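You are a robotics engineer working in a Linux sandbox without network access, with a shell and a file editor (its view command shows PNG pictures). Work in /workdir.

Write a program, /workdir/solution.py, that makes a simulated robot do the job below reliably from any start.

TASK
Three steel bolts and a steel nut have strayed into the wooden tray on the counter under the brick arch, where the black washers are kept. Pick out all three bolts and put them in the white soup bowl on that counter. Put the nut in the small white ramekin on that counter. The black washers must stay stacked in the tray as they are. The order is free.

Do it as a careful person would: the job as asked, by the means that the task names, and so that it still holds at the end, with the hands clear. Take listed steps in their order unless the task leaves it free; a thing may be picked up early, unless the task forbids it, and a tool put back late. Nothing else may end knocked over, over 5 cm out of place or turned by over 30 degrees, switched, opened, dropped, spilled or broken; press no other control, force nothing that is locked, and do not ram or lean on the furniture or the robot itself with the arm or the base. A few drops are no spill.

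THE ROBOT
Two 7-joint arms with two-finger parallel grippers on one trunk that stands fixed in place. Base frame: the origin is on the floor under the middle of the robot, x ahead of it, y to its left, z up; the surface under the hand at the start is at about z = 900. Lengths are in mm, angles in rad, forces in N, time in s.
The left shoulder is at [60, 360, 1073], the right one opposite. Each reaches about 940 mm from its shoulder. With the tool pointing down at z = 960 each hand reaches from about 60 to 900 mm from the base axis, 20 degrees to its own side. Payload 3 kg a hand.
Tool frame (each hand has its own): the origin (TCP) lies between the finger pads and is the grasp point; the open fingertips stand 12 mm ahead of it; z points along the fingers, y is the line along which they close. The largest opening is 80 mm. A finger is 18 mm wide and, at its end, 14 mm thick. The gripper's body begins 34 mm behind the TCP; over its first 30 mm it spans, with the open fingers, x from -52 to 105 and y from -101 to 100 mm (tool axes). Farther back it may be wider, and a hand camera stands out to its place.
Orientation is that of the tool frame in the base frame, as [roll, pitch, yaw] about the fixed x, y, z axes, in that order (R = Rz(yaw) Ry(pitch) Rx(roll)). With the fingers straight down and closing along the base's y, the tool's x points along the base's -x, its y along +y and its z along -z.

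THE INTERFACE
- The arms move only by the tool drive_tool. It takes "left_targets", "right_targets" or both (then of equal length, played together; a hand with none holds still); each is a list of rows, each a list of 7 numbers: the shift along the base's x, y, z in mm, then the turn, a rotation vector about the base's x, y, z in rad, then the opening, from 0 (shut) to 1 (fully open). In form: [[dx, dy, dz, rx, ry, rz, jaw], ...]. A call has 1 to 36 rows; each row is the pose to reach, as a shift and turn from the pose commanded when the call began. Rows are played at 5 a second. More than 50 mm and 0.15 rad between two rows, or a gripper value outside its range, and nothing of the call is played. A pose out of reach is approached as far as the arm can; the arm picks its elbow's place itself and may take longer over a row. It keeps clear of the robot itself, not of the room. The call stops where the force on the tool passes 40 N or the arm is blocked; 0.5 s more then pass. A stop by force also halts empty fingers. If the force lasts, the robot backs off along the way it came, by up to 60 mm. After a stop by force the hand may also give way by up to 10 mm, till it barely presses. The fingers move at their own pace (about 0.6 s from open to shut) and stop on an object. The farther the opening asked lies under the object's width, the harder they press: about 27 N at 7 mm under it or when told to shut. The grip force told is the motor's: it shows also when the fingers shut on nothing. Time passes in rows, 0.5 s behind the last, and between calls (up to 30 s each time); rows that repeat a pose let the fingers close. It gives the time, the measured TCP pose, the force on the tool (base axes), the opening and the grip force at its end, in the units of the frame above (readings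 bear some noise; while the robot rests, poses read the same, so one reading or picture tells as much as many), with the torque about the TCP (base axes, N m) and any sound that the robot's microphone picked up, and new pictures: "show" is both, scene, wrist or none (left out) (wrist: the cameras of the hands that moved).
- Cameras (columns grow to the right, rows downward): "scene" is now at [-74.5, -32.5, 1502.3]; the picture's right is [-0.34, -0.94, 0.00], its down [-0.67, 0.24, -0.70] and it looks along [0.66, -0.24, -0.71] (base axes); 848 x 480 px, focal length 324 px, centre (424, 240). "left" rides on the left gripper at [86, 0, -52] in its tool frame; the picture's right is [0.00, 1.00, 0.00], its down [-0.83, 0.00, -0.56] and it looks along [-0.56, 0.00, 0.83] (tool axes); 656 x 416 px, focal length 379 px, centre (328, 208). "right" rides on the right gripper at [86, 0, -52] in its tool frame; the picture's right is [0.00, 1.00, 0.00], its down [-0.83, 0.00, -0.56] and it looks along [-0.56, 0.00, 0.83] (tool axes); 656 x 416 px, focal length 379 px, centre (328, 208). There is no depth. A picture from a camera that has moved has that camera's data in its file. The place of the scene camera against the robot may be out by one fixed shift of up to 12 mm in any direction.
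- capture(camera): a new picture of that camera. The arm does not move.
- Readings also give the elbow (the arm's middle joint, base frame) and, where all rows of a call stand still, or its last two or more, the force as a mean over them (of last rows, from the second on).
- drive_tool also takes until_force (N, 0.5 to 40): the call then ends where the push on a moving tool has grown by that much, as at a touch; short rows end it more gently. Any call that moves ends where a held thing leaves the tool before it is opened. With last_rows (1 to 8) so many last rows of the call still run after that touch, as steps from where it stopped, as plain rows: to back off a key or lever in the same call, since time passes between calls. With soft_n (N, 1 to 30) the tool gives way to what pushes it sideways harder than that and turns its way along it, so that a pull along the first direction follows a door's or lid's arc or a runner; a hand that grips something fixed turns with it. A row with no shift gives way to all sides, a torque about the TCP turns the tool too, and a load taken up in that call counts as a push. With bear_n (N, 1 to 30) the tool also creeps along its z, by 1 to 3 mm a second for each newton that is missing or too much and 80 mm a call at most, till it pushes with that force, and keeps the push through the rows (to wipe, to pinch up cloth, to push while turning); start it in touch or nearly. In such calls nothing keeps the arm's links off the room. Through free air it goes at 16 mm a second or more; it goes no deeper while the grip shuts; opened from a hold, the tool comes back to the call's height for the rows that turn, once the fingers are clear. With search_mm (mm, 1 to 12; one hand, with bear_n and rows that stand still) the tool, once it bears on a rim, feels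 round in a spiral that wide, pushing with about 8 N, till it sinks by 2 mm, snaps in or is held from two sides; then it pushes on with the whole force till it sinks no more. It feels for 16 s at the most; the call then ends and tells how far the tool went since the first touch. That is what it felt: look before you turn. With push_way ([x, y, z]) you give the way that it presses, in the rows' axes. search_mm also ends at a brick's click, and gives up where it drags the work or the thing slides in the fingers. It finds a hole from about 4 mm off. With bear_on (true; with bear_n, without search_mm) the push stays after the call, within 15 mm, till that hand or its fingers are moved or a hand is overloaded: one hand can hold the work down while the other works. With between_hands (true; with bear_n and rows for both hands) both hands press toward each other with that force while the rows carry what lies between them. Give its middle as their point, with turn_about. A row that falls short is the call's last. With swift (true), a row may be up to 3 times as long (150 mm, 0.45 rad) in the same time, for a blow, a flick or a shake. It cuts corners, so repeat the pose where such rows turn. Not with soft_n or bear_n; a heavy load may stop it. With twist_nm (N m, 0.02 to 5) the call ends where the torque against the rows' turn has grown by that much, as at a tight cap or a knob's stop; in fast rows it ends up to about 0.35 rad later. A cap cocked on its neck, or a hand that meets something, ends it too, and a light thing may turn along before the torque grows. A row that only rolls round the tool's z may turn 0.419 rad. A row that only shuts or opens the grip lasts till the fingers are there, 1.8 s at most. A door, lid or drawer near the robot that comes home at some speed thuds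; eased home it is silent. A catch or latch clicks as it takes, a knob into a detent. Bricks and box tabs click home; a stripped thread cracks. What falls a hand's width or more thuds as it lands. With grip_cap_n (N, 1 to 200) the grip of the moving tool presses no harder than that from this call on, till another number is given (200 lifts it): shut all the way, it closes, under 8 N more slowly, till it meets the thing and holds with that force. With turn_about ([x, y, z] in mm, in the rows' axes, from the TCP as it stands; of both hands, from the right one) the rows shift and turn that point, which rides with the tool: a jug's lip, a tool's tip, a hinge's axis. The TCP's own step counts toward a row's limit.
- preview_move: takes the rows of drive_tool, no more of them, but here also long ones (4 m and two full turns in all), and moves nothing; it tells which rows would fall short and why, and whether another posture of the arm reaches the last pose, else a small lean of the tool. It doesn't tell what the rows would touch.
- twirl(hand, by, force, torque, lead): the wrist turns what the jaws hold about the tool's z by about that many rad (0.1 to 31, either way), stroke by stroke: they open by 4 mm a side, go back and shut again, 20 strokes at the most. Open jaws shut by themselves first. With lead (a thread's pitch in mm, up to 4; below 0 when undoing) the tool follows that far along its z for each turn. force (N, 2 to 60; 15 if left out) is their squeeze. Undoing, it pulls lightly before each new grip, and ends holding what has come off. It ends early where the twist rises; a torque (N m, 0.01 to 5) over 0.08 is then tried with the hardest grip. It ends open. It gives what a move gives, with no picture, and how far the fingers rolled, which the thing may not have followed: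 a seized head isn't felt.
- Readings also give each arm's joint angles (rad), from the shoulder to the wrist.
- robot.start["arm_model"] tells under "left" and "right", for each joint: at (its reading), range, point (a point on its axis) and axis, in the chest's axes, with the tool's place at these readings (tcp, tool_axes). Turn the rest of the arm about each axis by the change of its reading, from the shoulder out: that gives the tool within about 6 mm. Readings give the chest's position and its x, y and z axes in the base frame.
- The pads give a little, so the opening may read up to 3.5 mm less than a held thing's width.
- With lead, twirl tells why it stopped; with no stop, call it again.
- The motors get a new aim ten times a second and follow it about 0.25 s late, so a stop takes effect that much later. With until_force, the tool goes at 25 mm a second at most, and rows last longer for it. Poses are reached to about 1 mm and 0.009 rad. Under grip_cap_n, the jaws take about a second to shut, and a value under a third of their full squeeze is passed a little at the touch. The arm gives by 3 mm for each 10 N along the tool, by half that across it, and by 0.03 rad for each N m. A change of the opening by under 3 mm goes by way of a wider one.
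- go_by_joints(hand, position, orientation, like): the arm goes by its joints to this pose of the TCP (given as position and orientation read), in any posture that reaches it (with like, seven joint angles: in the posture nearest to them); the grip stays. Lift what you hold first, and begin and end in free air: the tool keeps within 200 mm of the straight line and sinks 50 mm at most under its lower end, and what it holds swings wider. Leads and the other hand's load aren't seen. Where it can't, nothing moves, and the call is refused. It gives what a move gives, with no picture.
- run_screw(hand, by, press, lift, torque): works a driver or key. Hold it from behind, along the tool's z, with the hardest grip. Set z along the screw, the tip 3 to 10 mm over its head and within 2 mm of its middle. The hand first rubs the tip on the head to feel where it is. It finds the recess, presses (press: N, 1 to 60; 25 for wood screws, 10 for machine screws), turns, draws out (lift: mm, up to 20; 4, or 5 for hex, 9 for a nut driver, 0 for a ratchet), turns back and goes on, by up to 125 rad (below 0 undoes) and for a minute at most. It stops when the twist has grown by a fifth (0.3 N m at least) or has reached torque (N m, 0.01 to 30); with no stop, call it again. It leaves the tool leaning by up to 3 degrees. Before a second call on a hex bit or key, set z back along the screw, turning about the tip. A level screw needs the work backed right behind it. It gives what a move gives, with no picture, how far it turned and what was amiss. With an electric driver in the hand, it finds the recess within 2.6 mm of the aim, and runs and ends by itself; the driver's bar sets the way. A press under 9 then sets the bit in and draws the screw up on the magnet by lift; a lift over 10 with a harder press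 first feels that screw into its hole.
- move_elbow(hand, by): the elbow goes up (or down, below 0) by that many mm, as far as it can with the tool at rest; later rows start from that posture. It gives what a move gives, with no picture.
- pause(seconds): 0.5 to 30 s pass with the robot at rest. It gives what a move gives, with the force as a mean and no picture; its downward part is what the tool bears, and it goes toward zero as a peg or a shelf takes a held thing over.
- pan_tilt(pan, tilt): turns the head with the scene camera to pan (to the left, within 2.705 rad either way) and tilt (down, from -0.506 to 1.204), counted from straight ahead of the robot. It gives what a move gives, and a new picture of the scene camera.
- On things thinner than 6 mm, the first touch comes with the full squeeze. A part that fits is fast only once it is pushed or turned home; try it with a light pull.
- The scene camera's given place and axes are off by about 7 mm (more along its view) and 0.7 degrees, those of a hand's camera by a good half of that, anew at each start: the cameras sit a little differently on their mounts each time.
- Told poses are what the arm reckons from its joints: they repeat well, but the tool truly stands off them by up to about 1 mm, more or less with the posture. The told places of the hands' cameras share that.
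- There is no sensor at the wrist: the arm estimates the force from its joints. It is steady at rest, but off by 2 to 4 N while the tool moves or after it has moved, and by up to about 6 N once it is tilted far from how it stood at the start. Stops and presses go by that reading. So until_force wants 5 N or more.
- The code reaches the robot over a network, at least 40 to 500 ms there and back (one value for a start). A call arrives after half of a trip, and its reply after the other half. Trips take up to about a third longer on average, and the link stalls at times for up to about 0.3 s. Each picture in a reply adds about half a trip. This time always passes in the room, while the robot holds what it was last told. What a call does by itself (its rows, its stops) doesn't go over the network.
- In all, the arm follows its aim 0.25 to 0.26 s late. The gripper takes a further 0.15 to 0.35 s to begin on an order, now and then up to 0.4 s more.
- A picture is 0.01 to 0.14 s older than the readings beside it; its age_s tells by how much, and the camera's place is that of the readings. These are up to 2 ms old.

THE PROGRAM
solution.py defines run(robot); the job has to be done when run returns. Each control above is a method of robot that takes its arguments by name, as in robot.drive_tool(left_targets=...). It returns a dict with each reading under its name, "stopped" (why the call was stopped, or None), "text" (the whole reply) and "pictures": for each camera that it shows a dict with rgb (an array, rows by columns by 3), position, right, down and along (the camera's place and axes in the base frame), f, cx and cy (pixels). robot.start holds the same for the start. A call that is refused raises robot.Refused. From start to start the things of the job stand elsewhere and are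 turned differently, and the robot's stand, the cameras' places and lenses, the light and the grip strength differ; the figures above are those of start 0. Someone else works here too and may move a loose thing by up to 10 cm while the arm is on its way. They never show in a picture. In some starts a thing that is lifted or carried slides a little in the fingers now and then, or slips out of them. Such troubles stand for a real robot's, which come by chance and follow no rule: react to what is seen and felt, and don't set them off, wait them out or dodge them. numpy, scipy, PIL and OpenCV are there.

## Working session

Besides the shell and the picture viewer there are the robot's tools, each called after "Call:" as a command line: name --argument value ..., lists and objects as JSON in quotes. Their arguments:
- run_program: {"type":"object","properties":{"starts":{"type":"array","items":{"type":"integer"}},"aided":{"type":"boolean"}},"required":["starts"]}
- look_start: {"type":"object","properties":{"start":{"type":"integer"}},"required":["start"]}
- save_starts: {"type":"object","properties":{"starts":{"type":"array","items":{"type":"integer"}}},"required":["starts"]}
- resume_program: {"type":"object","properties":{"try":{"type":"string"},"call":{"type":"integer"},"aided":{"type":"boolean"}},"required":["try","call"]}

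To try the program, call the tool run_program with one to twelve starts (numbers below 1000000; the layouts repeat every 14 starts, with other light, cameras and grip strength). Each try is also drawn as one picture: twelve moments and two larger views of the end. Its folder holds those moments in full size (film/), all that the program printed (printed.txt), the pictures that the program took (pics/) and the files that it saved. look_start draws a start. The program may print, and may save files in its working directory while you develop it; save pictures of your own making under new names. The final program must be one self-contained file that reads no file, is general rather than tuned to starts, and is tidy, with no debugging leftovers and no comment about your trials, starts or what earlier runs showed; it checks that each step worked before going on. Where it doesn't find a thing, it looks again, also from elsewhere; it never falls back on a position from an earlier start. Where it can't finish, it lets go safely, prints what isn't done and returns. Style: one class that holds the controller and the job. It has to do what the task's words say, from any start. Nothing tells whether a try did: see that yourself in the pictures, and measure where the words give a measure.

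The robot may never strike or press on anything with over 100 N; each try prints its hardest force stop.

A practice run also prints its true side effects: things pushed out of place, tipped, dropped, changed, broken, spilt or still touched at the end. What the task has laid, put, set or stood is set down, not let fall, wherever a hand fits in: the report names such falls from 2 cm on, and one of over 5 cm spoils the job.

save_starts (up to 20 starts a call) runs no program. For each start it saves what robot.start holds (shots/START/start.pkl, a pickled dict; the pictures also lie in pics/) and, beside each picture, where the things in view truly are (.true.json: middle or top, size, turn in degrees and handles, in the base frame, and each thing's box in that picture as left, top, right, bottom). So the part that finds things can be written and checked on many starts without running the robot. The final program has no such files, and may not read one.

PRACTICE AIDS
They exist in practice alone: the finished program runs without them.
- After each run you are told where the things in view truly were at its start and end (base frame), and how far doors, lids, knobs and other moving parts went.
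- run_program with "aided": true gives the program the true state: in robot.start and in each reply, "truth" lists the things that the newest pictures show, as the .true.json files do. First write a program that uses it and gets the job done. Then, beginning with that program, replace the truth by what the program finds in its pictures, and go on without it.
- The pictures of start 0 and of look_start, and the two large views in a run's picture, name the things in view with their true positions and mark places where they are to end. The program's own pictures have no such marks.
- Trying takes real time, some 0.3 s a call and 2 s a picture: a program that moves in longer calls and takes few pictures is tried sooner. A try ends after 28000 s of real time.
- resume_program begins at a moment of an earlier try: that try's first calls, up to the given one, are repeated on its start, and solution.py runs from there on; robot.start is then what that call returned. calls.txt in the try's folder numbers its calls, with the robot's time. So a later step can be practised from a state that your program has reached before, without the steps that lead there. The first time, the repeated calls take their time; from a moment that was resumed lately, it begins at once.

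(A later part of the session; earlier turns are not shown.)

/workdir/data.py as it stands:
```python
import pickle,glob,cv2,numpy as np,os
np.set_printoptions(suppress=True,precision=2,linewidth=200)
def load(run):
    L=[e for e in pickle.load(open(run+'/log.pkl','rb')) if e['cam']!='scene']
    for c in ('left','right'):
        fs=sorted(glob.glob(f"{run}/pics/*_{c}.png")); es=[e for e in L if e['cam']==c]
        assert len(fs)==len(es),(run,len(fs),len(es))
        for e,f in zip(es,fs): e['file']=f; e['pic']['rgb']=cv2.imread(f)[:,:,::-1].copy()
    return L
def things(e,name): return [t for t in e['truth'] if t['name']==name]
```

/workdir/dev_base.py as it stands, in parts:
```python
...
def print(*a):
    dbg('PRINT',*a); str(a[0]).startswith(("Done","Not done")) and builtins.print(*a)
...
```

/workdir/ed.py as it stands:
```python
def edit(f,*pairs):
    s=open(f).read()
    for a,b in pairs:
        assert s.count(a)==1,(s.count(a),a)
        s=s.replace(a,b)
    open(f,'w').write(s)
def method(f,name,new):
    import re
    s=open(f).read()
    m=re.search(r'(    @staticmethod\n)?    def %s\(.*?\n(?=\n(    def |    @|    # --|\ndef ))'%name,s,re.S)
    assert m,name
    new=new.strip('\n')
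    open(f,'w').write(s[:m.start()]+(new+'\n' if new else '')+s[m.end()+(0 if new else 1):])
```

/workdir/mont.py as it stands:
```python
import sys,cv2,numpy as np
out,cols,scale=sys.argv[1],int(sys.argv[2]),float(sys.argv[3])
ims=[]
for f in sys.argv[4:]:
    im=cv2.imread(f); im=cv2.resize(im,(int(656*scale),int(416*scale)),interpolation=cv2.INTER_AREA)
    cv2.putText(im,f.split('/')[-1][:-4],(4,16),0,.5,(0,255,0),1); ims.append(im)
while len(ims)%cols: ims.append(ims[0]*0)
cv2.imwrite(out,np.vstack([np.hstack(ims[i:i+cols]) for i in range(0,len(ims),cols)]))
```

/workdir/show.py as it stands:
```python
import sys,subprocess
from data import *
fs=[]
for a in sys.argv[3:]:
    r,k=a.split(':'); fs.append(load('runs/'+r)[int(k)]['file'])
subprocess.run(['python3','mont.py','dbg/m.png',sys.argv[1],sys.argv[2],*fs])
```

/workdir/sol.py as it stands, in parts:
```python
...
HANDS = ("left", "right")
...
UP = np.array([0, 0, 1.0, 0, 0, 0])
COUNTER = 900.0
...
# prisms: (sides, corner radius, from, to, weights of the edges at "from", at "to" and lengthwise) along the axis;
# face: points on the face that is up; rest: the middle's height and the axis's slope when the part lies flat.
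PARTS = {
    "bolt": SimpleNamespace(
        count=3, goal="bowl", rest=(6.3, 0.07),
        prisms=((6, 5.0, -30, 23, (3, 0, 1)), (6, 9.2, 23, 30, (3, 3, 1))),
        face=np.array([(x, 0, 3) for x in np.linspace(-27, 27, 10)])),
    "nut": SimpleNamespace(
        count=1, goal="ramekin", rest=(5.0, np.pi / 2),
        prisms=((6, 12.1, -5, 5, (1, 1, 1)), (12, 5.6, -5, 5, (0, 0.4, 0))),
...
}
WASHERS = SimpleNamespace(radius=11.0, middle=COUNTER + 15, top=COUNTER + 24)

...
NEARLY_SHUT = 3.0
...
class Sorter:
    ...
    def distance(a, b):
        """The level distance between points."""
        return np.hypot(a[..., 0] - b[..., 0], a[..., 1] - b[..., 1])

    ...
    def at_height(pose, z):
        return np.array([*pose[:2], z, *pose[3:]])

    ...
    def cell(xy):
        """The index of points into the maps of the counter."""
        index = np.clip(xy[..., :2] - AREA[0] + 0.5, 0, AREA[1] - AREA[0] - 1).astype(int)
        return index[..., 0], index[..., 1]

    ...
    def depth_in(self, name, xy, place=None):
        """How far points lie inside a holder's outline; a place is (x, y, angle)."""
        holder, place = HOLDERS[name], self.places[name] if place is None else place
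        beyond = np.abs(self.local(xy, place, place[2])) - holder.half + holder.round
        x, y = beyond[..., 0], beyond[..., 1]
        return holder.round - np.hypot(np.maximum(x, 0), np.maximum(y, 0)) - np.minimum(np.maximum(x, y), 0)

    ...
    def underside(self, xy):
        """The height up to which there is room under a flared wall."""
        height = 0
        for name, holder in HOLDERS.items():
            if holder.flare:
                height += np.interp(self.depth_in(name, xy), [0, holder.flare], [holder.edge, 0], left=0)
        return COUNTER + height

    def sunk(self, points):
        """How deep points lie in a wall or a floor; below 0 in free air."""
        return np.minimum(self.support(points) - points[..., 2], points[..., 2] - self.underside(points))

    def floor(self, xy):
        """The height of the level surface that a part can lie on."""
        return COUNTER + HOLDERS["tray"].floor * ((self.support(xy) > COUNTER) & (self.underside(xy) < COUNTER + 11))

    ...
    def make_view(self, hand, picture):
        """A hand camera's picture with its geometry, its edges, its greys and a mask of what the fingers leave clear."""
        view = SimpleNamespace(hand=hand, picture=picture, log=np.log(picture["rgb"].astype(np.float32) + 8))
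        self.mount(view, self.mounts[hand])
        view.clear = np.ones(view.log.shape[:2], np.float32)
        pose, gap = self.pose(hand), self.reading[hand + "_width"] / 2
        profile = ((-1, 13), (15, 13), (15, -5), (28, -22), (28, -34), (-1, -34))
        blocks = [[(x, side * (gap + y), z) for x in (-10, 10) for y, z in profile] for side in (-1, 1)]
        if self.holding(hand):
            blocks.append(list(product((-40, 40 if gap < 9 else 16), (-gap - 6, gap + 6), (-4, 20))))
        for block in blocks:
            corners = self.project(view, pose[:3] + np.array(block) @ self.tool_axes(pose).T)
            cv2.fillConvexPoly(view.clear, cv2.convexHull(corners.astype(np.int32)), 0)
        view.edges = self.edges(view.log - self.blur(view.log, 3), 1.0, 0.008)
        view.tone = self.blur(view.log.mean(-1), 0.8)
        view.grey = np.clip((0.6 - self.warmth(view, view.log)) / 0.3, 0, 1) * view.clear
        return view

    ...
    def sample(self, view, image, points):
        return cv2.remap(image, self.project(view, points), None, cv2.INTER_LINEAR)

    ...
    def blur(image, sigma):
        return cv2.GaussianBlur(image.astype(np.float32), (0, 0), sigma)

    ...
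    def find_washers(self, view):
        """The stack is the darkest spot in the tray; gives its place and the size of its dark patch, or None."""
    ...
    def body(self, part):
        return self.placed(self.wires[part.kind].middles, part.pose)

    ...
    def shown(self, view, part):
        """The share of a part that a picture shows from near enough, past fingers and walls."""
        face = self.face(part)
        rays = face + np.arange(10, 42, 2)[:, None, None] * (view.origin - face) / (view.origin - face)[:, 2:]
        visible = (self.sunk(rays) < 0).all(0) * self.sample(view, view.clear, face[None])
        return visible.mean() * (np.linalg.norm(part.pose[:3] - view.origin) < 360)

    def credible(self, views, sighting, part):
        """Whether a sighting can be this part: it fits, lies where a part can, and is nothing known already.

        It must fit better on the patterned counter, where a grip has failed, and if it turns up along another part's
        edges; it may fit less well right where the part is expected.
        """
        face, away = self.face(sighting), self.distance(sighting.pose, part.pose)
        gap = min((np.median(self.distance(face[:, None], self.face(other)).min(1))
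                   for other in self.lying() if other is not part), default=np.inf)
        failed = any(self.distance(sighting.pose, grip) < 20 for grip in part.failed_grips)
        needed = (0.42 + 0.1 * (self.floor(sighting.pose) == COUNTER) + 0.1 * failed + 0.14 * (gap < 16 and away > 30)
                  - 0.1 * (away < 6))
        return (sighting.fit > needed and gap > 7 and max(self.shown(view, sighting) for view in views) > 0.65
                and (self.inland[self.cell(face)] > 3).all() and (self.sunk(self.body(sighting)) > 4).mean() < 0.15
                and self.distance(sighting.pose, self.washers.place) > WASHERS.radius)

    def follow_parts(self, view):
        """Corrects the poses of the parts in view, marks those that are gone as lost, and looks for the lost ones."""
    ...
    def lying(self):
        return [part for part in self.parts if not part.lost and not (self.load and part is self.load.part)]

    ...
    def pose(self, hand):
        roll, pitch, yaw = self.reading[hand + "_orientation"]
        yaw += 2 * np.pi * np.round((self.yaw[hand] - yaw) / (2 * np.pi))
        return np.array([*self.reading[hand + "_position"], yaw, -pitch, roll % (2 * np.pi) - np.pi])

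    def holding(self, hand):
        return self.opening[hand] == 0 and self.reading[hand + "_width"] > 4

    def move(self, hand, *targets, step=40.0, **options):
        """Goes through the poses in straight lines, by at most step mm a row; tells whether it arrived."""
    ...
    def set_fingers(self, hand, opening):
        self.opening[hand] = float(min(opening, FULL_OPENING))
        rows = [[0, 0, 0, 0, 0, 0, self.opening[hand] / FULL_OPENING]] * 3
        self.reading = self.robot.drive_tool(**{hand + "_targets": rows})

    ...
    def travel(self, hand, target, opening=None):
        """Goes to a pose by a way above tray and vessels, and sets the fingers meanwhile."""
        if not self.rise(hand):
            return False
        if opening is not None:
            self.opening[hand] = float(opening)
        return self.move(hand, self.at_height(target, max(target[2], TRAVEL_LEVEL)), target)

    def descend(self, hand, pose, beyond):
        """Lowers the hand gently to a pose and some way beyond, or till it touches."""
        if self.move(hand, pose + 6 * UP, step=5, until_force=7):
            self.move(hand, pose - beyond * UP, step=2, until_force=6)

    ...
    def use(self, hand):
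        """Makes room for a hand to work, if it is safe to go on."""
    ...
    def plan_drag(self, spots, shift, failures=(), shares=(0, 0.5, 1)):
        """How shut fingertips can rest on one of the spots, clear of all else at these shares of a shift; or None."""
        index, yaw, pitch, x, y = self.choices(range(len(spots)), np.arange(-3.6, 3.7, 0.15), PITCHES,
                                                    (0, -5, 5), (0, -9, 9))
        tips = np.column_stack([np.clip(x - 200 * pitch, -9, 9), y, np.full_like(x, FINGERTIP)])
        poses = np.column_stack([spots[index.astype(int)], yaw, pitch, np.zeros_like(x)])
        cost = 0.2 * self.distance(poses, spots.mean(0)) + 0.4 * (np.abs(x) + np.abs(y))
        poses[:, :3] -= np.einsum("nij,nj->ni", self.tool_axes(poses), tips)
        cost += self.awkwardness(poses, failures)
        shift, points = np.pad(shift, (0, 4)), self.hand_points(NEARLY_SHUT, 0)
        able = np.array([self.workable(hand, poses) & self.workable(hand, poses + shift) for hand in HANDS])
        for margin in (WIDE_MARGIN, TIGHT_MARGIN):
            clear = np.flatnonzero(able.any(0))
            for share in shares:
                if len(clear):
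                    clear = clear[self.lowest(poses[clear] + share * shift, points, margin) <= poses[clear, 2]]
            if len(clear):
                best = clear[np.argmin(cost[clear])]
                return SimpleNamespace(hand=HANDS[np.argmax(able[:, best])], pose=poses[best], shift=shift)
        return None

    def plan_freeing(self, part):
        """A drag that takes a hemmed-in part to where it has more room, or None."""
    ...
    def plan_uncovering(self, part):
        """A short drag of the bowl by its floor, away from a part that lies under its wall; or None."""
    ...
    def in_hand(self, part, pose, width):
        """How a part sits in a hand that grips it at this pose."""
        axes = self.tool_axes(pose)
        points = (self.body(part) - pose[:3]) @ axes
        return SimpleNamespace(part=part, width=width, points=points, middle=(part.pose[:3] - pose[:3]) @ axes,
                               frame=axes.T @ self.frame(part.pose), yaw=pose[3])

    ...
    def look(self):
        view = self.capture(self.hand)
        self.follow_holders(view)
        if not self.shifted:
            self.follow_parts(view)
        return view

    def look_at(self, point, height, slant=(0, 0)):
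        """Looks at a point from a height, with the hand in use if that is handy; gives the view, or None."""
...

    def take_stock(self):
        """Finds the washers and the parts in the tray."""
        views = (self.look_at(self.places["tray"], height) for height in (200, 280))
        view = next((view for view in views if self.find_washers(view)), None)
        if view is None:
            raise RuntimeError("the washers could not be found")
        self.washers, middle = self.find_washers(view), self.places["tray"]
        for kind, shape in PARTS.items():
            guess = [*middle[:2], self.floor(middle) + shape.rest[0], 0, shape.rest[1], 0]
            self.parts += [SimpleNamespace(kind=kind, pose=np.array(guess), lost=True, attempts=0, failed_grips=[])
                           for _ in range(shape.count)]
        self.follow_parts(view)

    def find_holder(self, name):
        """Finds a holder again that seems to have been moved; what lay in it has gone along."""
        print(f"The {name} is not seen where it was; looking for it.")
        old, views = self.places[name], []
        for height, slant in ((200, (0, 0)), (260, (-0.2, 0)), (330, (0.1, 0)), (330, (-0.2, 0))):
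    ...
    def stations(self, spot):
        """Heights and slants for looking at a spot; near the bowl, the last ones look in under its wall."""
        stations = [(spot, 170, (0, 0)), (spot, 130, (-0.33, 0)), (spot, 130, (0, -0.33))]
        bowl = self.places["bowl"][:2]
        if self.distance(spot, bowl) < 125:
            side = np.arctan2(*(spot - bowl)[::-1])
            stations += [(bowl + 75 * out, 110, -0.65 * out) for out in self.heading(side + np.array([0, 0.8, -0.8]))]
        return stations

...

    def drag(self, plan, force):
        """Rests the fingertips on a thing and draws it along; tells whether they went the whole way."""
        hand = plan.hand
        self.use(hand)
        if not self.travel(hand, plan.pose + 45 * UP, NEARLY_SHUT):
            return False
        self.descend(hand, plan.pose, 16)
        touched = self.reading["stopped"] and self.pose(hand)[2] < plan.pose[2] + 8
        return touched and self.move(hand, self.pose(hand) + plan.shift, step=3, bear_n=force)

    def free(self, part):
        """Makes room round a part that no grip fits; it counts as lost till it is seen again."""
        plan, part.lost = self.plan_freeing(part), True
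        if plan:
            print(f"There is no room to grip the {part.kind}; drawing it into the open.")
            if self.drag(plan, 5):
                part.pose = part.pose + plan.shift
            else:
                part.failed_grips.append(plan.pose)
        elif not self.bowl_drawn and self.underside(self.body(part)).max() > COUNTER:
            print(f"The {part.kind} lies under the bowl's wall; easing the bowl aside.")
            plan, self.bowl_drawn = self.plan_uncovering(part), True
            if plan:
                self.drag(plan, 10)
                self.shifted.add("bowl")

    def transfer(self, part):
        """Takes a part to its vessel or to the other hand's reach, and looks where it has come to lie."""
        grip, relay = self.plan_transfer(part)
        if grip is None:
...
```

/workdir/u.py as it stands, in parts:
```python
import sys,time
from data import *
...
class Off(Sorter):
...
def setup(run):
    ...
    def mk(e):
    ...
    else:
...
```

```bash
cd /workdir && sed -n 128,160p runs/015_start55/debug.txt | cut -c1-220; python3 - <<'E'
from data import *
L=load('runs/015_start55')
for i,e in enumerate(L): print(i,e['n'],e['file'].split('/')[-1],[ (t['name'],t.get('centre'),t.get('size'),t.get('turn')) for t in e['truth'] if t['name']=='nut'] if e['truth'] else None)
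E
```

```text
   [81 t=206.1] r 5 [699.8, 154.8, 975.6] [-3.14, -0.205, 0.506] [-1.8, 2.6, -1.0] 19.8 41.8 
release [ 622.22 -403.96  930.      0.15    0.      0.  ] fall 8.8 pile 2.2
DROP nut [635.  81.] [-13, -158, -435]
   [82 t=209.1] r 7 [585.6, 24.6, 976.2] [-3.138, -0.103, 0.328] [-0.2, 2.3, -2.2] 35.8 0.1 
PRINT The nut slipped out of the fingers.
   [83 t=210.9] r 6 [592.6, 67.2, 1009.9] [3.138, -0.498, 0.335] [-0.1, 1.8, -0.2] 79.5 0.1 
     holder tray [741.5  96.    0. ] fit 0.46 seen 0.39 [-0.5  1. ]
parts [84] 1.2s ('n', 'LOST', ([636,  81, 905]), (-0.09), ([-39.1, -12.6]))
PRINT Looking for a nut.
   [85 t=214.4] r 5 [600.2, 54.7, 1070.3] [-3.138, -0.499, 0.649] [-1.7, 4.2, -0.8] 79.5 0.0 
     holder tray [741.5  96.    0. ] fit 0.53 seen 0.46 [-0.5  1. ]
     sight nut [744.  96. 911.]  0.67 False
parts [86] 1.1s ('n', 'LOST', ([636,  81, 905]), (-0.09), ([-39.1, -12.6]))
   [87 t=217.7] r 5 [624.5, 74.0, 1030.0] [3.138, -0.25, 0.553] [-0.9, 1.8, -0.5] 79.5 0.1 
     holder tray [743.  96.   0.] fit 0.79 seen 0.37 [1. 1.]
parts [88] 0.7s ('n', 'LOST', ([636,  81, 905]), (-0.09), ([-39.1, -12.6]))
   [89 t=221.0] r 7 [590.0, 106.5, 1032.1] [2.798, -0.351, 0.655] [-1.3, 0.5, -1.1] 79.5 0.0 
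     holder tray [740.   97.5   0. ] fit 0.41 seen 0.47 [-2.   2.5]
     sight nut [639. -40. 905.]  0.53 True
parts [90] 0.9s ('n', '', ([639, -40, 905]), (0.29), ([ -36.3, -134.1]))
choose nut [638.68 -40.08 905.     0.29   1.57   0.  ] ('right', ([638.68, -40.08, 914.  ,  -2.33,   0.  ,   0.  ]), (47.0), (10.7), np.True_)  2.3
   [91 t=228.8] r 17 [616.2, 25.6, 1018.0] [2.983, -0.157, -0.983] [1.3, 0.6, -1.6] 46.6 0.1 
   [92 t=232.8] r 17 [638.6, -39.7, 958.5] [3.136, -0.002, -2.329] [-0.2, 1.5, -1.3] 46.6 0.1 
     holder bowl [ 610. -157.    0.] fit 0.56 seen 0.23 [-2. -1.]
     sight nut [635. -35. 905.]  0.23 False
parts [93] 0.9s ('n', 'LOST', ([639, -40, 905]), (0.29), ([ -36.3, -134.1]))
PRINT The nut does not lie as planned for; starting over.
PRINT Looking for a nut.
   [94 t=235.2] r 3 [638.7, -40.2, 975.4] [3.136, -0.002, -2.33] [-0.5, 1.0, -2.6] 46.6 0.0 
   [95 t=238.8] r 15 [618.0, -51.0, 1026.9] [3.138, -0.267, -0.813] [0.4, 2.7, -0.1] 79.5 0.0 
   [96 t=242.4] r 15 [599.6, -62.0, 1069.6] [-3.14, -0.501, 0.502] [0.4, 2.4, -0.8] 79.5 0.1 
     holder tray [741.5  96.    0. ] fit 0.82 seen 0.32 [-0.5  1. ]
     holder bowl [ 610. -155.    0.] fit 0.83 seen 0.67 [-2.  1.]
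0 0 000_right.png [('nut', [702.0, 155.0, 911.0], [21.0, 24.0, 10.0], None)]
1 0 000_left.png [('nut', [702.0, 155.0, 911.0], [21.0, 24.0, 10.0], None)]
2 2 002_left.png [('nut', [702.0, 155.0, 911.0], [21.0, 24.0, 10.0], None)]
3 4 005_left.png [('nut', [702.0, 155.0, 911.0], [21.0, 24.0, 10.0], None)]
4 6 007_left.png [('nut', [702.0, 155.0, 911.0], [21.0, 24.0, 10.0], None)]
5 8 010_right.png [('nut', [702.0, 155.0, 911.0], [21.0, 24.0, 10.0], None)]
6 10 012_right.png [('nut', [702.0, 155.0, 911.0], [21.0, 24.0, 10.0], None)]
7 12 015_right.png [('nut', [702.0, 155.0, 911.0], [21.0, 24.0, 10.0], None)]
8 14 017_right.png [('nut', [702.0, 155.0, 911.0], [21.0, 24.0, 10.0], None)]
9 16 020_right.png [('nut', [702.0, 155.0, 911.0], [21.0, 24.0, 10.0], None)]
10 18 022_left.png [('nut', [702.0, 155.0, 911.0], [21.0, 24.0, 10.0], None)]
11 20 024_left.png [('nut', [702.0, 155.0, 911.0], [21.0, 24.0, 10.0], None)]
12 23 029_left.png [('nut', [702.0, 155.0, 911.0], [21.0, 24.0, 10.0], None)]
13 25 032_left.png [('nut', [702.0, 155.0, 911.0], [21.0, 24.0, 10.0], None)]
14 33 043_left.png [('nut', [702.0, 155.0, 911.0], [21.0, 24.0, 10.0], None)]
15 35 046_left.png [('nut', [702.0, 155.0, 911.0], [21.0, 24.0, 10.0], None)]
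16 44 057_left.png [('nut', [702.0, 155.0, 911.0], [21.0, 24.0, 10.0], None)]
17 46 060_left.png [('nut', [702.0, 155.0, 911.0], [21.0, 24.0, 10.0], None)]
18 55 071_left.png [('nut', [702.0, 155.0, 911.0], [21.0, 24.0, 10.0], None)]
19 57 074_left.png [('nut', [702.0, 155.0, 911.0], [21.0, 24.0, 10.0], None)]
20 65 083_left.png [('nut', [702.0, 155.0, 911.0], [21.0, 24.0, 10.0], None)]
21 72 091_left.png [('nut', [702.0, 155.0, 911.0], [21.0, 24.0, 10.0], None)]
22 75 095_right.png [('nut', [702.0, 155.0, 911.0], [21.0, 24.0, 10.0], None)]
23 84 105_right.png [('nut', [675.0, 94.0, 916.0], [21.0, 24.0, 10.0], None)]
24 86 108_right.png [('nut', [675.0, 94.0, 916.0], [21.0, 24.0, 10.0], None)]
25 88 110_right.png [('nut', [675.0, 94.0, 916.0], [21.0, 24.0, 10.0], None)]
26 90 112_right.png [('nut', [675.0, 94.0, 916.0], [21.0, 24.0, 10.0], None)]
27 93 116_right.png [('nut', [675.0, 94.0, 916.0], [21.0, 24.0, 10.0], None)]
28 97 121_right.png [('nut', [675.0, 94.0, 916.0], [21.0, 24.0, 10.0], None)]
29 99 123_right.png [('nut', [675.0, 94.0, 916.0], [21.0, 24.0, 10.0], None)]
30 101 125_right.png [('nut', [675.0, 94.0, 916.0], [21.0, 24.0, 10.0], None)]
31 103 127_right.png [('nut', [675.0, 94.0, 916.0], [21.0, 24.0, 10.0], None)]
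32 106 131_right.png [('nut', [675.0, 94.0, 916.0], [21.0, 24.0, 10.0], None)]
33 110 135_right.png [('nut', [675.0, 94.0, 916.0], [21.0, 24.0, 10.0], None)]
34 112 138_right.png [('nut', [675.0, 94.0, 916.0], [21.0, 24.0, 10.0], None)]
35 114 140_right.png [('nut', [675.0, 94.0, 916.0], [21.0, 24.0, 10.0], None)]
36 116 142_right.png [('nut', [675.0, 94.0, 916.0], [21.0, 24.0, 10.0], None)]
37 119 146_right.png [('nut', [675.0, 94.0, 916.0], [21.0, 24.0, 10.0], None)]
38 124 152_left.png [('nut', [675.0, 94.0, 916.0], [21.0, 24.0, 10.0], None)]
39 133 162_left.png [('nut', [675.0, 94.0, 916.0], [21.0, 24.0, 10.0], None)]
40 135 164_left.png [('nut', [675.0, 94.0, 916.0], [21.0, 24.0, 10.0], None)]
41 143 173_left.png [('nut', [675.0, 94.0, 916.0], [21.0, 24.0, 10.0], None)]
42 150 181_left.png [('nut', [675.0, 94.0, 916.0], [21.0, 24.0, 10.0], None)]
43 157 189_left.png [('nut', [695.0, 102.0, 916.0], [21.0, 24.0, 10.0], None)]
44 159 191_left.png [('nut', [695.0, 102.0, 916.0], [21.0, 24.0, 10.0], None)]
45 161 193_left.png [('nut', [695.0, 102.0, 916.0], [21.0, 24.0, 10.0], None)]
46 164 197_right.png [('nut', [695.0, 102.0, 916.0], [21.0, 24.0, 10.0], None)]
47 167 200_right.png [('nut', [695.0, 102.0, 916.0], [21.0, 24.0, 10.0], None)]
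48 176 210_right.png [('nut', [695.0, 102.0, 916.0], [21.0, 24.0, 10.0], None)]
49 183 217_right.png [('nut', [695.0, 102.0, 916.0], [21.0, 24.0, 10.0], None)]
50 185 219_right.png [('nut', [695.0, 102.0, 916.0], [21.0, 24.0, 10.0], None)]
51 187 221_right.png [('nut', [695.0, 102.0, 916.0], [21.0, 24.0, 10.0], None)]
52 189 224_right.png [('nut', [695.0, 102.0, 916.0], [21.0, 24.0, 10.0], None)]
```

```bash
cd /workdir && python3 show.py 2 1 015_start55:23 015_start55:24 015_start55:25 015_start55:26 015_start55:37 015_start55:44
```

```text
(no output)
```

View /workdir/dbg/m.png

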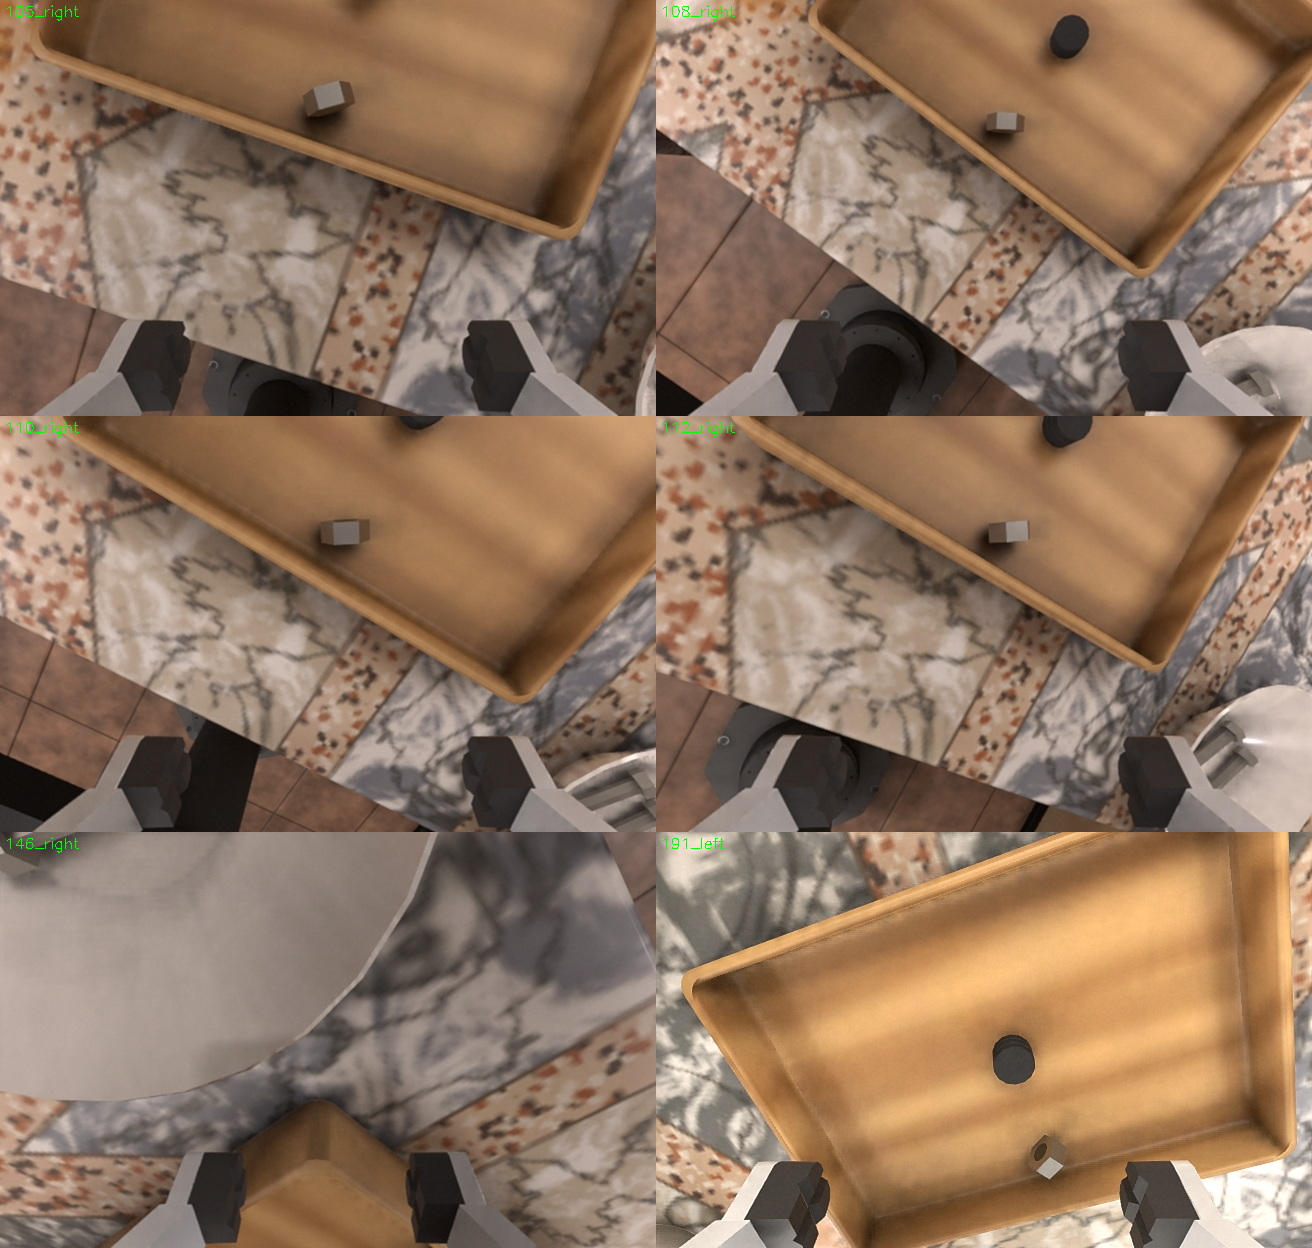

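```bash
cd /workdir && cat > t20.py <<'E'
from u import *
import re
rows=[];wr=[]
for run in sorted(glob.glob('runs/0*')):
    if run<'runs/009' or not os.path.exists(run+'/log.pkl'): continue
    try: S,L,mk,n=setup(run)
    except Exception as ex: print(run,ex); continue
    byn={e['n']:e for e in L}
    pend=[]
    for line in open(run+'/debug.txt'):
        m=re.match(r'\s+sight (\w+) \[(.*?)\]\s+([\d.]+) (True|False)',line)
        if m: pend.append((m[1],np.array(m[2].split(),float),float(m[3]),m[4]=='True'))
        m=re.match(r'parts \[(\d+)\]',line)
        if m:
            e=byn[int(m[1])]; v=None
            for kind,p,fit,ok in pend:
                if not ok or not e['truth']: continue
                v=v or mk(e)
                T=[np.array(t['centre']) for t in things(e,kind)]
                err=min((np.linalg.norm((p-t)[:2]) for t in T),default=99)
                pts=p+np.array([[0,0,3]]) if kind=='bolt' else p+np.array([(8.3*np.cos(a),8.3*np.sin(a),5) for a in range(6)])
                tone=np.median(S.sample(v,v.tone,pts[None]))-np.median(v.tone)
                where='tray' if S.depth_in('tray',p)>0 else 'vessel' if p[2]>908 else 'counter'
                rows.append((run,e['n'],kind,where,fit,err,tone))
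            if e['truth'] and things(e,'tap washer'):
                v=v or mk(e)
                p=np.array(things(e,'tap washer')[0]['centre']); p[2]=924
                if S.sample(v,ndimage.minimum_filter(v.clear,15,mode='constant'),p[None,None])[0,0]>.99 and np.linalg.norm(p-v.origin)<360:
                    wr.append(S.sample(v,v.tone,p[None,None])[0,0]-np.median(v.tone))
            pend=[]
        if line.startswith('   ['): pend=[]
pickle.dump((rows,wr),open('dbg/t20.pkl','wb'))
q=[0,1,5,25,50,75,95,99,100]
print('washers',len(wr),np.percentile(wr,q))
for kind in ('bolt','nut'):
  for where in ('tray','counter','vessel'):
    for good in (True,False):
        r=[x for x in rows if x[2]==kind and x[3]==where and (x[5]<8)==good]
        if r: print(kind,where,good,len(r),'fit',np.percentile([x[4] for x in r],q),'tone',np.percentile([x[6] for x in r],q))
for x in rows:
    if x[5]>=8: print(x[:4],np.array(x[4:]))
E
python3 t20.py
```

```text
Traceback (most recent call last):
  File "/workdir/t20.py", line 12, in <module>
    if m: pend.append((m[1],np.array(m[2].split(),float),float(m[3]),m[4]=='True'))
                            ~~~~~~~~^^^^^^^^^^^^^^^^^^^^
ValueError: could not convert string to float: '912.]'
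```

```bash
cd /workdir && sed -i 's/\\\[(\.\*?)\\\]\\s+(\[\\d/\\[([^\\]]*)\\]\\s+([\\d/' t20.py && grep -n "sight" t20.py && python3 t20.py
```

```text
11:        m=re.match(r'\s+sight (\w+) \[([^\]]*)\]\s+([\d.]+) (True|False)',line)
washers 399 [-1.45 -1.16 -1.   -0.87 -0.8  -0.76 -0.69 -0.65 -0.61]
bolt tray True 398 fit [0.49 0.55 0.62 0.71 0.77 0.81 0.85 0.88 0.9 ] tone [-0.51 -0.3  -0.19 -0.    0.11  0.23  0.41  0.57  0.68]
bolt tray False 2 fit [0.45 0.45 0.45 0.46 0.46 0.46 0.47 0.47 0.47] tone [-0.7  -0.7  -0.66 -0.47 -0.24 -0.01  0.17  0.21  0.22]
bolt counter True 137 fit [0.45 0.51 0.6  0.67 0.72 0.77 0.82 0.84 0.87] tone [-0.57 -0.54 -0.24 -0.08  0.03  0.16  0.34  0.5   0.51]
bolt vessel True 414 fit [0.33 0.35 0.45 0.6  0.67 0.74 0.82 0.88 0.89] tone [-0.77 -0.54 -0.45 -0.31 -0.19 -0.06  0.2   0.38  0.5 ]
bolt vessel False 6 fit [0.42 0.42 0.43 0.46 0.48 0.51 0.54 0.55 0.55] tone [-0.86 -0.85 -0.78 -0.51 -0.33 -0.22 -0.14 -0.12 -0.11]
nut tray True 127 fit [0.62 0.69 0.76 0.85 0.9  0.92 0.93 0.95 0.95] tone [-0.39 -0.36 -0.18 -0.04  0.08  0.26  0.57  0.61  0.71]
nut tray False 44 fit [0.43 0.43 0.47 0.53 0.57 0.62 0.69 0.75 0.77] tone [-1.19 -1.12 -1.01 -0.98 -0.94 -0.87 -0.72 -0.69 -0.69]
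nut counter True 14 fit [0.65 0.66 0.68 0.71 0.79 0.83 0.84 0.85 0.85] tone [-0.13 -0.13 -0.11 -0.07 -0.02  0.12  0.16  0.17  0.17]
nut counter False 3 fit [0.44 0.44 0.44 0.45 0.46 0.49 0.52 0.53 0.53] tone [-0.23 -0.23 -0.23 -0.21 -0.19 -0.14 -0.1  -0.09 -0.09]
nut vessel True 100 fit [0.32 0.33 0.48 0.7  0.85 0.93 0.96 0.97 0.97] tone [-0.66 -0.66 -0.39 -0.26 -0.09 -0.01  0.12  0.21  0.34]
nut vessel False 4 fit [0.43 0.43 0.44 0.46 0.48 0.54 0.63 0.65 0.65] tone [-1.28 -1.28 -1.28 -1.27 -0.59  0.13  0.25  0.27  0.28]
('runs/010_start38', 167, 'nut', 'vessel') [0.65 8.06 0.08]
('runs/010_start38', 169, 'nut', 'vessel') [0.5  9.22 0.28]
('runs/010_start40', 64, 'bolt', 'vessel') [ 0.45  9.   -0.22]
('runs/010_start41', 119, 'bolt', 'tray') [ 0.45 13.42 -0.7 ]
('runs/010_start41', 123, 'nut', 'tray') [  0.62 161.48  -0.97]
('runs/010_start41', 126, 'nut', 'tray') [  0.53 158.78  -0.82]
('runs/010_start41', 131, 'nut', 'tray') [  0.56 159.25  -0.87]
('runs/010_start41', 133, 'nut', 'tray') [  0.51 160.15  -0.89]
('runs/010_start41', 138, 'nut', 'tray') [  0.53 159.68  -0.88]
('runs/010_start41', 141, 'nut', 'tray') [  0.47 161.55  -0.79]
('runs/010_start41', 147, 'nut', 'tray') [  0.63 160.15  -0.86]
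('runs/010_start41', 149, 'nut', 'tray') [  0.58 159.73  -0.95]
('runs/010_start41', 151, 'nut', 'tray') [  0.5  160.58  -0.95]
('runs/010_start41', 154, 'nut', 'tray') [  0.43 130.42  -0.9 ]
('runs/010_start41', 160, 'nut', 'tray') [  0.66 161.48  -0.93]
('runs/010_start41', 162, 'nut', 'tray') [  0.57 162.39  -0.96]
('runs/010_start41', 164, 'nut', 'tray') [  0.63 162.39  -0.85]
('runs/010_start41', 184, 'nut', 'tray') [  0.55 128.41  -0.96]
('runs/010_start41', 189, 'nut', 'tray') [  0.55 127.2   -0.85]
('runs/010_start41', 191, 'nut', 'tray') [  0.56 127.    -1.01]
('runs/010_start41', 193, 'nut', 'tray') [  0.58 128.41  -1.  ]
('runs/010_start41', 195, 'nut', 'tray') [  0.54 127.61  -0.97]
('runs/010_start41', 200, 'nut', 'tray') [  0.54 127.8   -0.87]
('runs/010_start41', 202, 'nut', 'tray') [  0.56 127.    -0.99]
('runs/010_start41', 204, 'nut', 'tray') [  0.57 127.8   -0.96]
('runs/010_start41', 206, 'nut', 'tray') [  0.51 128.    -0.97]
('runs/010_start41', 212, 'nut', 'tray') [  0.52 127.8   -0.91]
('runs/010_start41', 214, 'nut', 'tray') [  0.53 126.61  -0.93]
('runs/010_start41', 216, 'nut', 'tray') [  0.57 127.8   -0.97]
('runs/010_start41', 218, 'nut', 'tray') [  0.52 129.2   -1.03]
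('runs/010_start41', 224, 'nut', 'tray') [  0.47 128.22  -0.94]
('runs/010_start41', 229, 'nut', 'tray') [  0.63 129.2   -0.95]
('runs/010_start41', 231, 'nut', 'tray') [  0.61 128.6   -0.99]
('runs/010_start41', 233, 'nut', 'tray') [  0.6  128.6   -0.88]
('runs/010_start41', 263, 'nut', 'tray') [  0.6  129.2   -1.01]
('runs/010_start41', 266, 'nut', 'tray') [  0.57 130.    -0.98]
('runs/010_start41', 268, 'nut', 'tray') [  0.67 129.2   -0.98]
('runs/010_start41', 270, 'nut', 'tray') [  0.59 129.2   -0.87]
('runs/010_start41', 284, 'nut', 'tray') [  0.59 132.8   -0.97]
('runs/010_start41', 286, 'nut', 'tray') [  0.63 129.2   -0.99]
('runs/010_start41', 288, 'nut', 'tray') [  0.6  129.81  -0.87]
('runs/010_start41', 290, 'nut', 'tray') [  0.56 129.2   -1.  ]
('runs/011_start38', 104, 'bolt', 'vessel') [ 0.55  8.25 -0.22]
('runs/011_start41', 327, 'bolt', 'vessel') [ 0.42  8.06 -0.11]
('runs/013_start47', 137, 'bolt', 'tray') [ 0.47 19.42  0.22]
('runs/013_start50', 123, 'bolt', 'vessel') [ 0.48  9.06 -0.86]
('runs/013_start50', 139, 'bolt', 'vessel') [ 0.49 12.   -0.53]
('runs/013_start50', 141, 'bolt', 'vessel') [ 0.51 10.2  -0.45]
('runs/015_start55', 90, 'nut', 'counter') [  0.53 138.75  -0.23]
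('runs/015_start55', 103, 'nut', 'counter') [  0.44 140.52  -0.09]
('runs/015_start55', 116, 'nut', 'counter') [  0.46 141.21  -0.19]
('runs/015_start55', 124, 'nut', 'tray') [ 0.43 78.23 -1.19]
('runs/015_start55', 157, 'nut', 'tray') [ 0.69 65.   -0.72]
('runs/015_start55', 159, 'nut', 'tray') [ 0.67 63.01 -0.69]
('runs/015_start55', 161, 'nut', 'tray') [ 0.67 67.01 -0.69]
('runs/015_start55', 164, 'nut', 'tray') [ 0.73 62.   -0.73]
('runs/015_start55', 167, 'nut', 'tray') [ 0.77 62.01 -0.75]
('runs/015_start55', 183, 'nut', 'vessel') [  0.47 507.68  -1.27]
('runs/015_start55', 187, 'nut', 'vessel') [  0.43 508.91  -1.28]
```

```bash
cd /workdir && cat > t21.py <<'E'
import pickle,glob,numpy as np,os
for run in sorted(glob.glob('runs/0*')):
    if not os.path.exists(run+'/log.pkl'): continue
    L=pickle.load(open(run+'/log.pkl','rb')); last={}; out=[]
    for e in L:
        for t in e.get('truth') or []:
            if t['name'] in('bolt','nut') or 'centre' not in t: continue
            if sum(u['name']==t['name'] for u in e['truth'])>1: continue
            c=np.array(t['centre'])
            if t['name'] in last and 3<np.linalg.norm(c-last[t['name']]): out.append((t['name'],e.get('n'),(c-last[t['name']]).tolist()))
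            last[t['name']]=c
    print(run,out[:5])
print(last.keys())
E
python3 t21.py | grep -v "\[\]$" | cut -c1-250; python3 t21.py | wc -l
```

```text
0Traceback (most recent call last):
  File "/workdir/t21.py", line 6, in <module>
    for t in e.get('truth') or []:
             ^^^^^
AttributeError: 'tuple' object has no attribute 'get'
Traceback (most recent call last):
  File "/workdir/t21.py", line 6, in <module>
    for t in e.get('truth') or []:
             ^^^^^
AttributeError: 'tuple' object has no attribute 'get'
```

```bash
cd /workdir && sed -i "s/    for e in L:/    for e in [e for e in L if isinstance(e,dict)]:/" t21.py && python3 t21.py | grep -v "\[\]$" | cut -c1-250; python3 t21.py | wc -l
```

```text
runs/004_start3 [('tap washer', 75, [10.0, -16.0, 0.0]), ('fruit tray', 75, [5.0, -7.0, 0.0])]
runs/004_start9 [('fruit tray', 76, [-3.0, 7.0, 0.0])]
runs/010_start31 [('soup bowl', 48, [-3.0, 3.0, 1.0]), ('tap washer', 48, [23.0, -226.0, 24.0]), ('fruit tray', 48, [-11.0, -207.0, 40.0]), ('fruit tray', 50, [-17.0, -29.0, 55.0]), ('fruit tray', 52, [-13.0, 27.0, 73.0])]
runs/010_start38 [('soup bowl', 125, [-18.0, 18.0, 0.0]), ('fruit tray', 125, [92.0, -513.0, 50.0]), ('tap washer', 127, [-84.0, -425.0, 114.0]), ('fruit tray', 127, [-87.0, 22.0, 127.0]), ('tap washer', 129, [137.0, 15.0, 79.0])]
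runs/010_start41 [('ramekin', 86, [-54.0, -14.0, 0.0]), ('fruit tray', 86, [-42.0, -528.0, 48.0]), ('tap washer', 88, [-214.0, -351.0, 118.0]), ('fruit tray', 88, [-98.0, 113.0, 133.0]), ('tap washer', 90, [132.0, 3.0, 73.0])]
runs/011_start41 [('fruit tray', 95, [-17.0, -2.0, 0.0]), ('tap washer', 103, [-6.0, 0.0, 0.0])]
runs/013_start47 [('soup bowl', 35, [34.0, -47.0, 0.0])]
runs/015_start43 [('soup bowl', 178, [9.0, -24.0, 0.0])]
runs/015_start50 [('soup bowl', 122, [-8.0, -34.0, 0.0])]
runs/015_start55 [('tap washer', 157, [19.0, 7.0, 0.0]), ('fruit tray', 157, [19.0, 7.0, 0.0])]
dict_keys(['soup bowl', 'ramekin', 'batter jug', 'fruit tray', 'wafer iron switch', 'wafer iron lid', 'wafer iron', 'tap washer', 'blender dial', 'blender lid', 'air fryer heat knob', 'blender base', 'floury clay dish', 'wafer iron plug', 'wafer iron
53
```

```bash
cd /workdir && cp sol.py sol_v3.py && cat > e1.py <<'E'
from ed import *
f='sol.py'
edit(f,
('''        view.tone = self.blur(view.log.mean(-1), 0.8)
''','''        view.tone = self.blur(view.log.mean(-1) - np.median(view.log.mean(-1)), 0.8)
'''),
('''# face: points on the face that is up; rest: the middle's height and the axis's slope when the part lies flat.
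''','''# face: points on the face that is up; rest: the middle's height and the axis's slope when the part lies flat;
# camouflage: how much better it must fit on the patterned counter.
'''),
('rest=(6.3, 0.07),','rest=(6.3, 0.07), camouflage=0.1,'),
('rest=(5.0, np.pi / 2),','rest=(5.0, np.pi / 2), camouflage=0.15,'),
('top=COUNTER + 24)','top=COUNTER + 24, tone=-0.58)'),
)
method(f,'credible','''
    def on_washers(self, view, sighting):
        """Whether a sighting overlaps the stack, or is in the tray and as black as the washers."""
        face = self.face(sighting)
        black = np.median(self.sample(view, view.tone, face[None])) < WASHERS.tone
        overlaps = (self.distance(face, self.washers.place) < WASHERS.radius - 1) & (face[:, 2] < WASHERS.top + 3)
        return overlaps.any() or (black and self.depth_in("tray", sighting.pose) > 25)

    def credible(self, views, sighting, part):
        """Whether a sighting can be this part: it fits, lies where a part can, and is nothing known already.

        It must fit better on the patterned counter, where a grip has failed, and if it turns up along another part's
        edges; it may fit less well right where the part is expected.
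        """
        face, away = self.face(sighting), self.distance(sighting.pose, part.pose)
        gap = min((np.median(self.distance(face[:, None], self.face(other)).min(1))
                   for other in self.lying() if other is not part), default=np.inf)
        failed = any(self.distance(sighting.pose, grip) < 20 for grip in part.failed_grips)
        needed = (0.42 + PARTS[part.kind].camouflage * (self.floor(sighting.pose) == COUNTER) + 0.1 * failed
                  + 0.14 * (gap < 16 and away > 30) - 0.1 * (away < 6))
        view = max(views, key=lambda view: self.shown(view, sighting))
        return (sighting.fit > needed and gap > 7 and self.shown(view, sighting) > 0.65
                and (self.inland[self.cell(face)] > 3).all() and (self.sunk(self.body(sighting)) > 4).mean() < 0.15
                and not self.on_washers(view, sighting))
''')
method(f,'pick','''
    def approach(self, part, plan):
        """Goes to just above a planned pose and looks once more; tells whether the part lies as planned for."""
        face = self.face(part)
        self.use(plan.hand)
        arrived = self.travel(plan.hand, plan.pose + 45 * UP, plan.opening)
        if arrived:
            self.look()
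        if part.lost or not arrived:
            part.failed_grips.append(plan.pose)
        elif not self.shifted and self.distance(self.face(part), face).max() <= 6:
            return True
        print(f"The {part.kind} cannot be reached as planned; starting over.")
        return False

    def pick(self, part, grip):
        """Grips a part; tells whether it is in the hand."""
        hand, planned = grip.hand, part.pose.copy()
        if not self.approach(part, grip):
            return False
        target = grip.pose + np.pad((part.pose - planned)[:2], (0, 4))
        if self.move(hand, target + 35 * UP):
            self.descend(hand, target, 12 if grip.grounded else 1.6)
        if self.pose(hand)[2] < target[2] + 3:
            self.move(hand, self.at_height(target, self.pose(hand)[2] + 1.6))
            self.set_fingers(hand, 0)
            width = self.reading[hand + "_width"]
            if self.holding(hand) and width < grip.width + 2.5:
                self.load = self.in_hand(part, self.pose(hand), width)
                return True
            self.set_fingers(hand, min(width + 15, grip.opening))
        print(f"The fingers did not get the {part.kind}, or not it alone; looking again.")
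        part.failed_grips.append(target)
        part.lost = True
        return False
''')
method(f,'drag','''
    def drag(self, plan, force):
        """Lowers the fingertips onto a thing and draws it along; tells whether they went the whole way."""
        hand = plan.hand
        self.descend(hand, plan.pose, 16)
        touched = self.reading["stopped"] and self.pose(hand)[2] < plan.pose[2] + 8
        return touched and self.move(hand, self.pose(hand) + plan.shift, step=3, bear_n=force)
''')
method(f,'free','''
    def free(self, part):
        """Makes room round a part that no grip fits; it counts as lost till it is seen again."""
        plan = self.plan_freeing(part)
        if plan and self.approach(part, plan):
            print(f"There is no room to grip the {part.kind}; drawing it into the open.")
            if self.drag(plan, 5):
                part.pose = part.pose + plan.shift
            else:
                part.failed_grips.append(plan.pose)
        elif not plan and not self.bowl_drawn and self.underside(self.body(part)).max() > COUNTER:
            plan = self.plan_uncovering(part)
            if plan and self.approach(part, plan):
                print(f"The {part.kind} lies under the bowl's wall; easing the bowl aside.")
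                self.drag(plan, 10)
                self.bowl_drawn = True
                self.shifted.add("bowl")
        part.lost = True
''')
edit(f,('''                return SimpleNamespace(hand=HANDS[np.argmax(able[:, best])], pose=poses[best], shift=shift)
''','''                hand = HANDS[np.argmax(able[:, best])]
                return SimpleNamespace(hand=hand, pose=poses[best], opening=NEARLY_SHUT, shift=shift)
'''))
method(f,'take_stock','''
    def take_stock(self):
        """Finds the washers and the parts in the tray."""
        for height in (200, 280):
            view = self.look_at(self.places["tray"], height)
            self.washers = self.find_washers(view)
            if self.washers:
                break
        else:
            raise RuntimeError("the washers could not be found")
        middle = self.places["tray"]
        for kind, shape in PARTS.items():
            guess = [*middle[:2], self.floor(middle) + shape.rest[0], 0, shape.rest[1], 0]
            self.parts += [SimpleNamespace(kind=kind, pose=np.array(guess), lost=True, attempts=0, failed_grips=[])
                           for _ in range(shape.count)]
        self.follow_parts(view)
''')
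edit(f,('"""Heights and slants for looking at a spot; near the bowl, the last ones look in under its wall."""',
'"""(point, height, slant) for looking at a spot; near the bowl, the last ones look in under its wall."""'))
E
python3 e1.py && awk 'length>120{print FILENAME":"FNR": "length": "$0}' sol.py
```

```text
sol.py:189: 121:         """A hand camera's picture with its geometry, its edges, its greys and a mask of what the fingers leave clear."""
sol.py:293: 121:             warmths = [self.warmth(view, log)[mask] for view, log, mask in zip(views, logs, agreed) if view.hand == hand]
sol.py:313: 121:         xy, patch = self.grid(low - border, high + border, step), self.grid([-border] * 2, [border + step / 2] * 2, step)
sol.py:382: 127:                     pieces += [(p + (q - p) * (i + 0.5) / count, (q - p) / count, weight, (face, other)) for i in range(count)]
sol.py:666: 124:         """Points under fingers, body and camera, and on the fingertips' way as they shut to a width, in the tool's axes."""
sol.py:670: 121:         body = [(x, y, z) for y in np.linspace(-101, 101, 27) for x, z in ((-27, -60), (-18, -34), (18, -34), (27, -60))]
sol.py:672: 123:         profile = ((-52, -80), (-52, -63), (-52, -46), (-42, -46), (-32, -46), (75, -56), (85, -50), (95, -43), (105, -37))
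sol.py:682: 121:         """The ways to shut the fingers on a part: (heading, its width before and after, places along its axis, cost)."""
sol.py:686: 129:             styles += [(side * skew, 10 + 26 * skew, 10, (0, -6, 6, -14), 28 * skew) for side in (-1, 1) for skew in (0.35, 0.7)]
sol.py:689: 121:         return [(np.arctan2(y, x) + skew, width + 6 * abs(skew) + 10 * abs(z), width, (0,), 24 * abs(skew) + 30 * abs(z))
sol.py:746: 122:         blocked = ((self.skylines[TIGHT_MARGIN] > level) & (self.underside(self.cells) < level + 15)) | (self.inland < 30)
sol.py:819: 127:         """A pose to pass so that the load keeps off the washers, the wrong vessel, the tray's rim and the counter's border."""
sol.py:827: 122:                 + 0.2 * np.maximum(60 - self.inland[self.cell(poses)], 0) + 2 * ((depth.min(1) < 10) & (depth.max(1) > 0))
```

```bash
cd /workdir && grep -n "def approach\|def on_washers\|camouflage\|def free\|def drag" sol.py && python3 -c "import ast;ast.parse(open('sol.py').read())" && cmp sol.py solution.py; awk 'length>120{print FNR": "length}' sol.py
```

```text
49:# camouflage: how much better it must fit on the patterned counter.
52:        count=3, goal="bowl", rest=(6.3, 0.07), camouflage=0.1,
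56:        count=1, goal="ramekin", rest=(5.0, np.pi / 2), camouflage=0.15,
491:    def on_washers(self, view, sighting):
508:        needed = (0.42 + PARTS[part.kind].camouflage * (self.floor(sighting.pose) == COUNTER) + 0.1 * failed
975:    def approach(self, part, plan):
1059:    def drag(self, plan, force):
1066:    def free(self, part):
sol.py solution.py differ: byte 2552, line 48
189: 121
293: 121
313: 121
382: 127
666: 124
670: 121
672: 123
682: 121
686: 129
689: 121
746: 122
819: 127
827: 122
```

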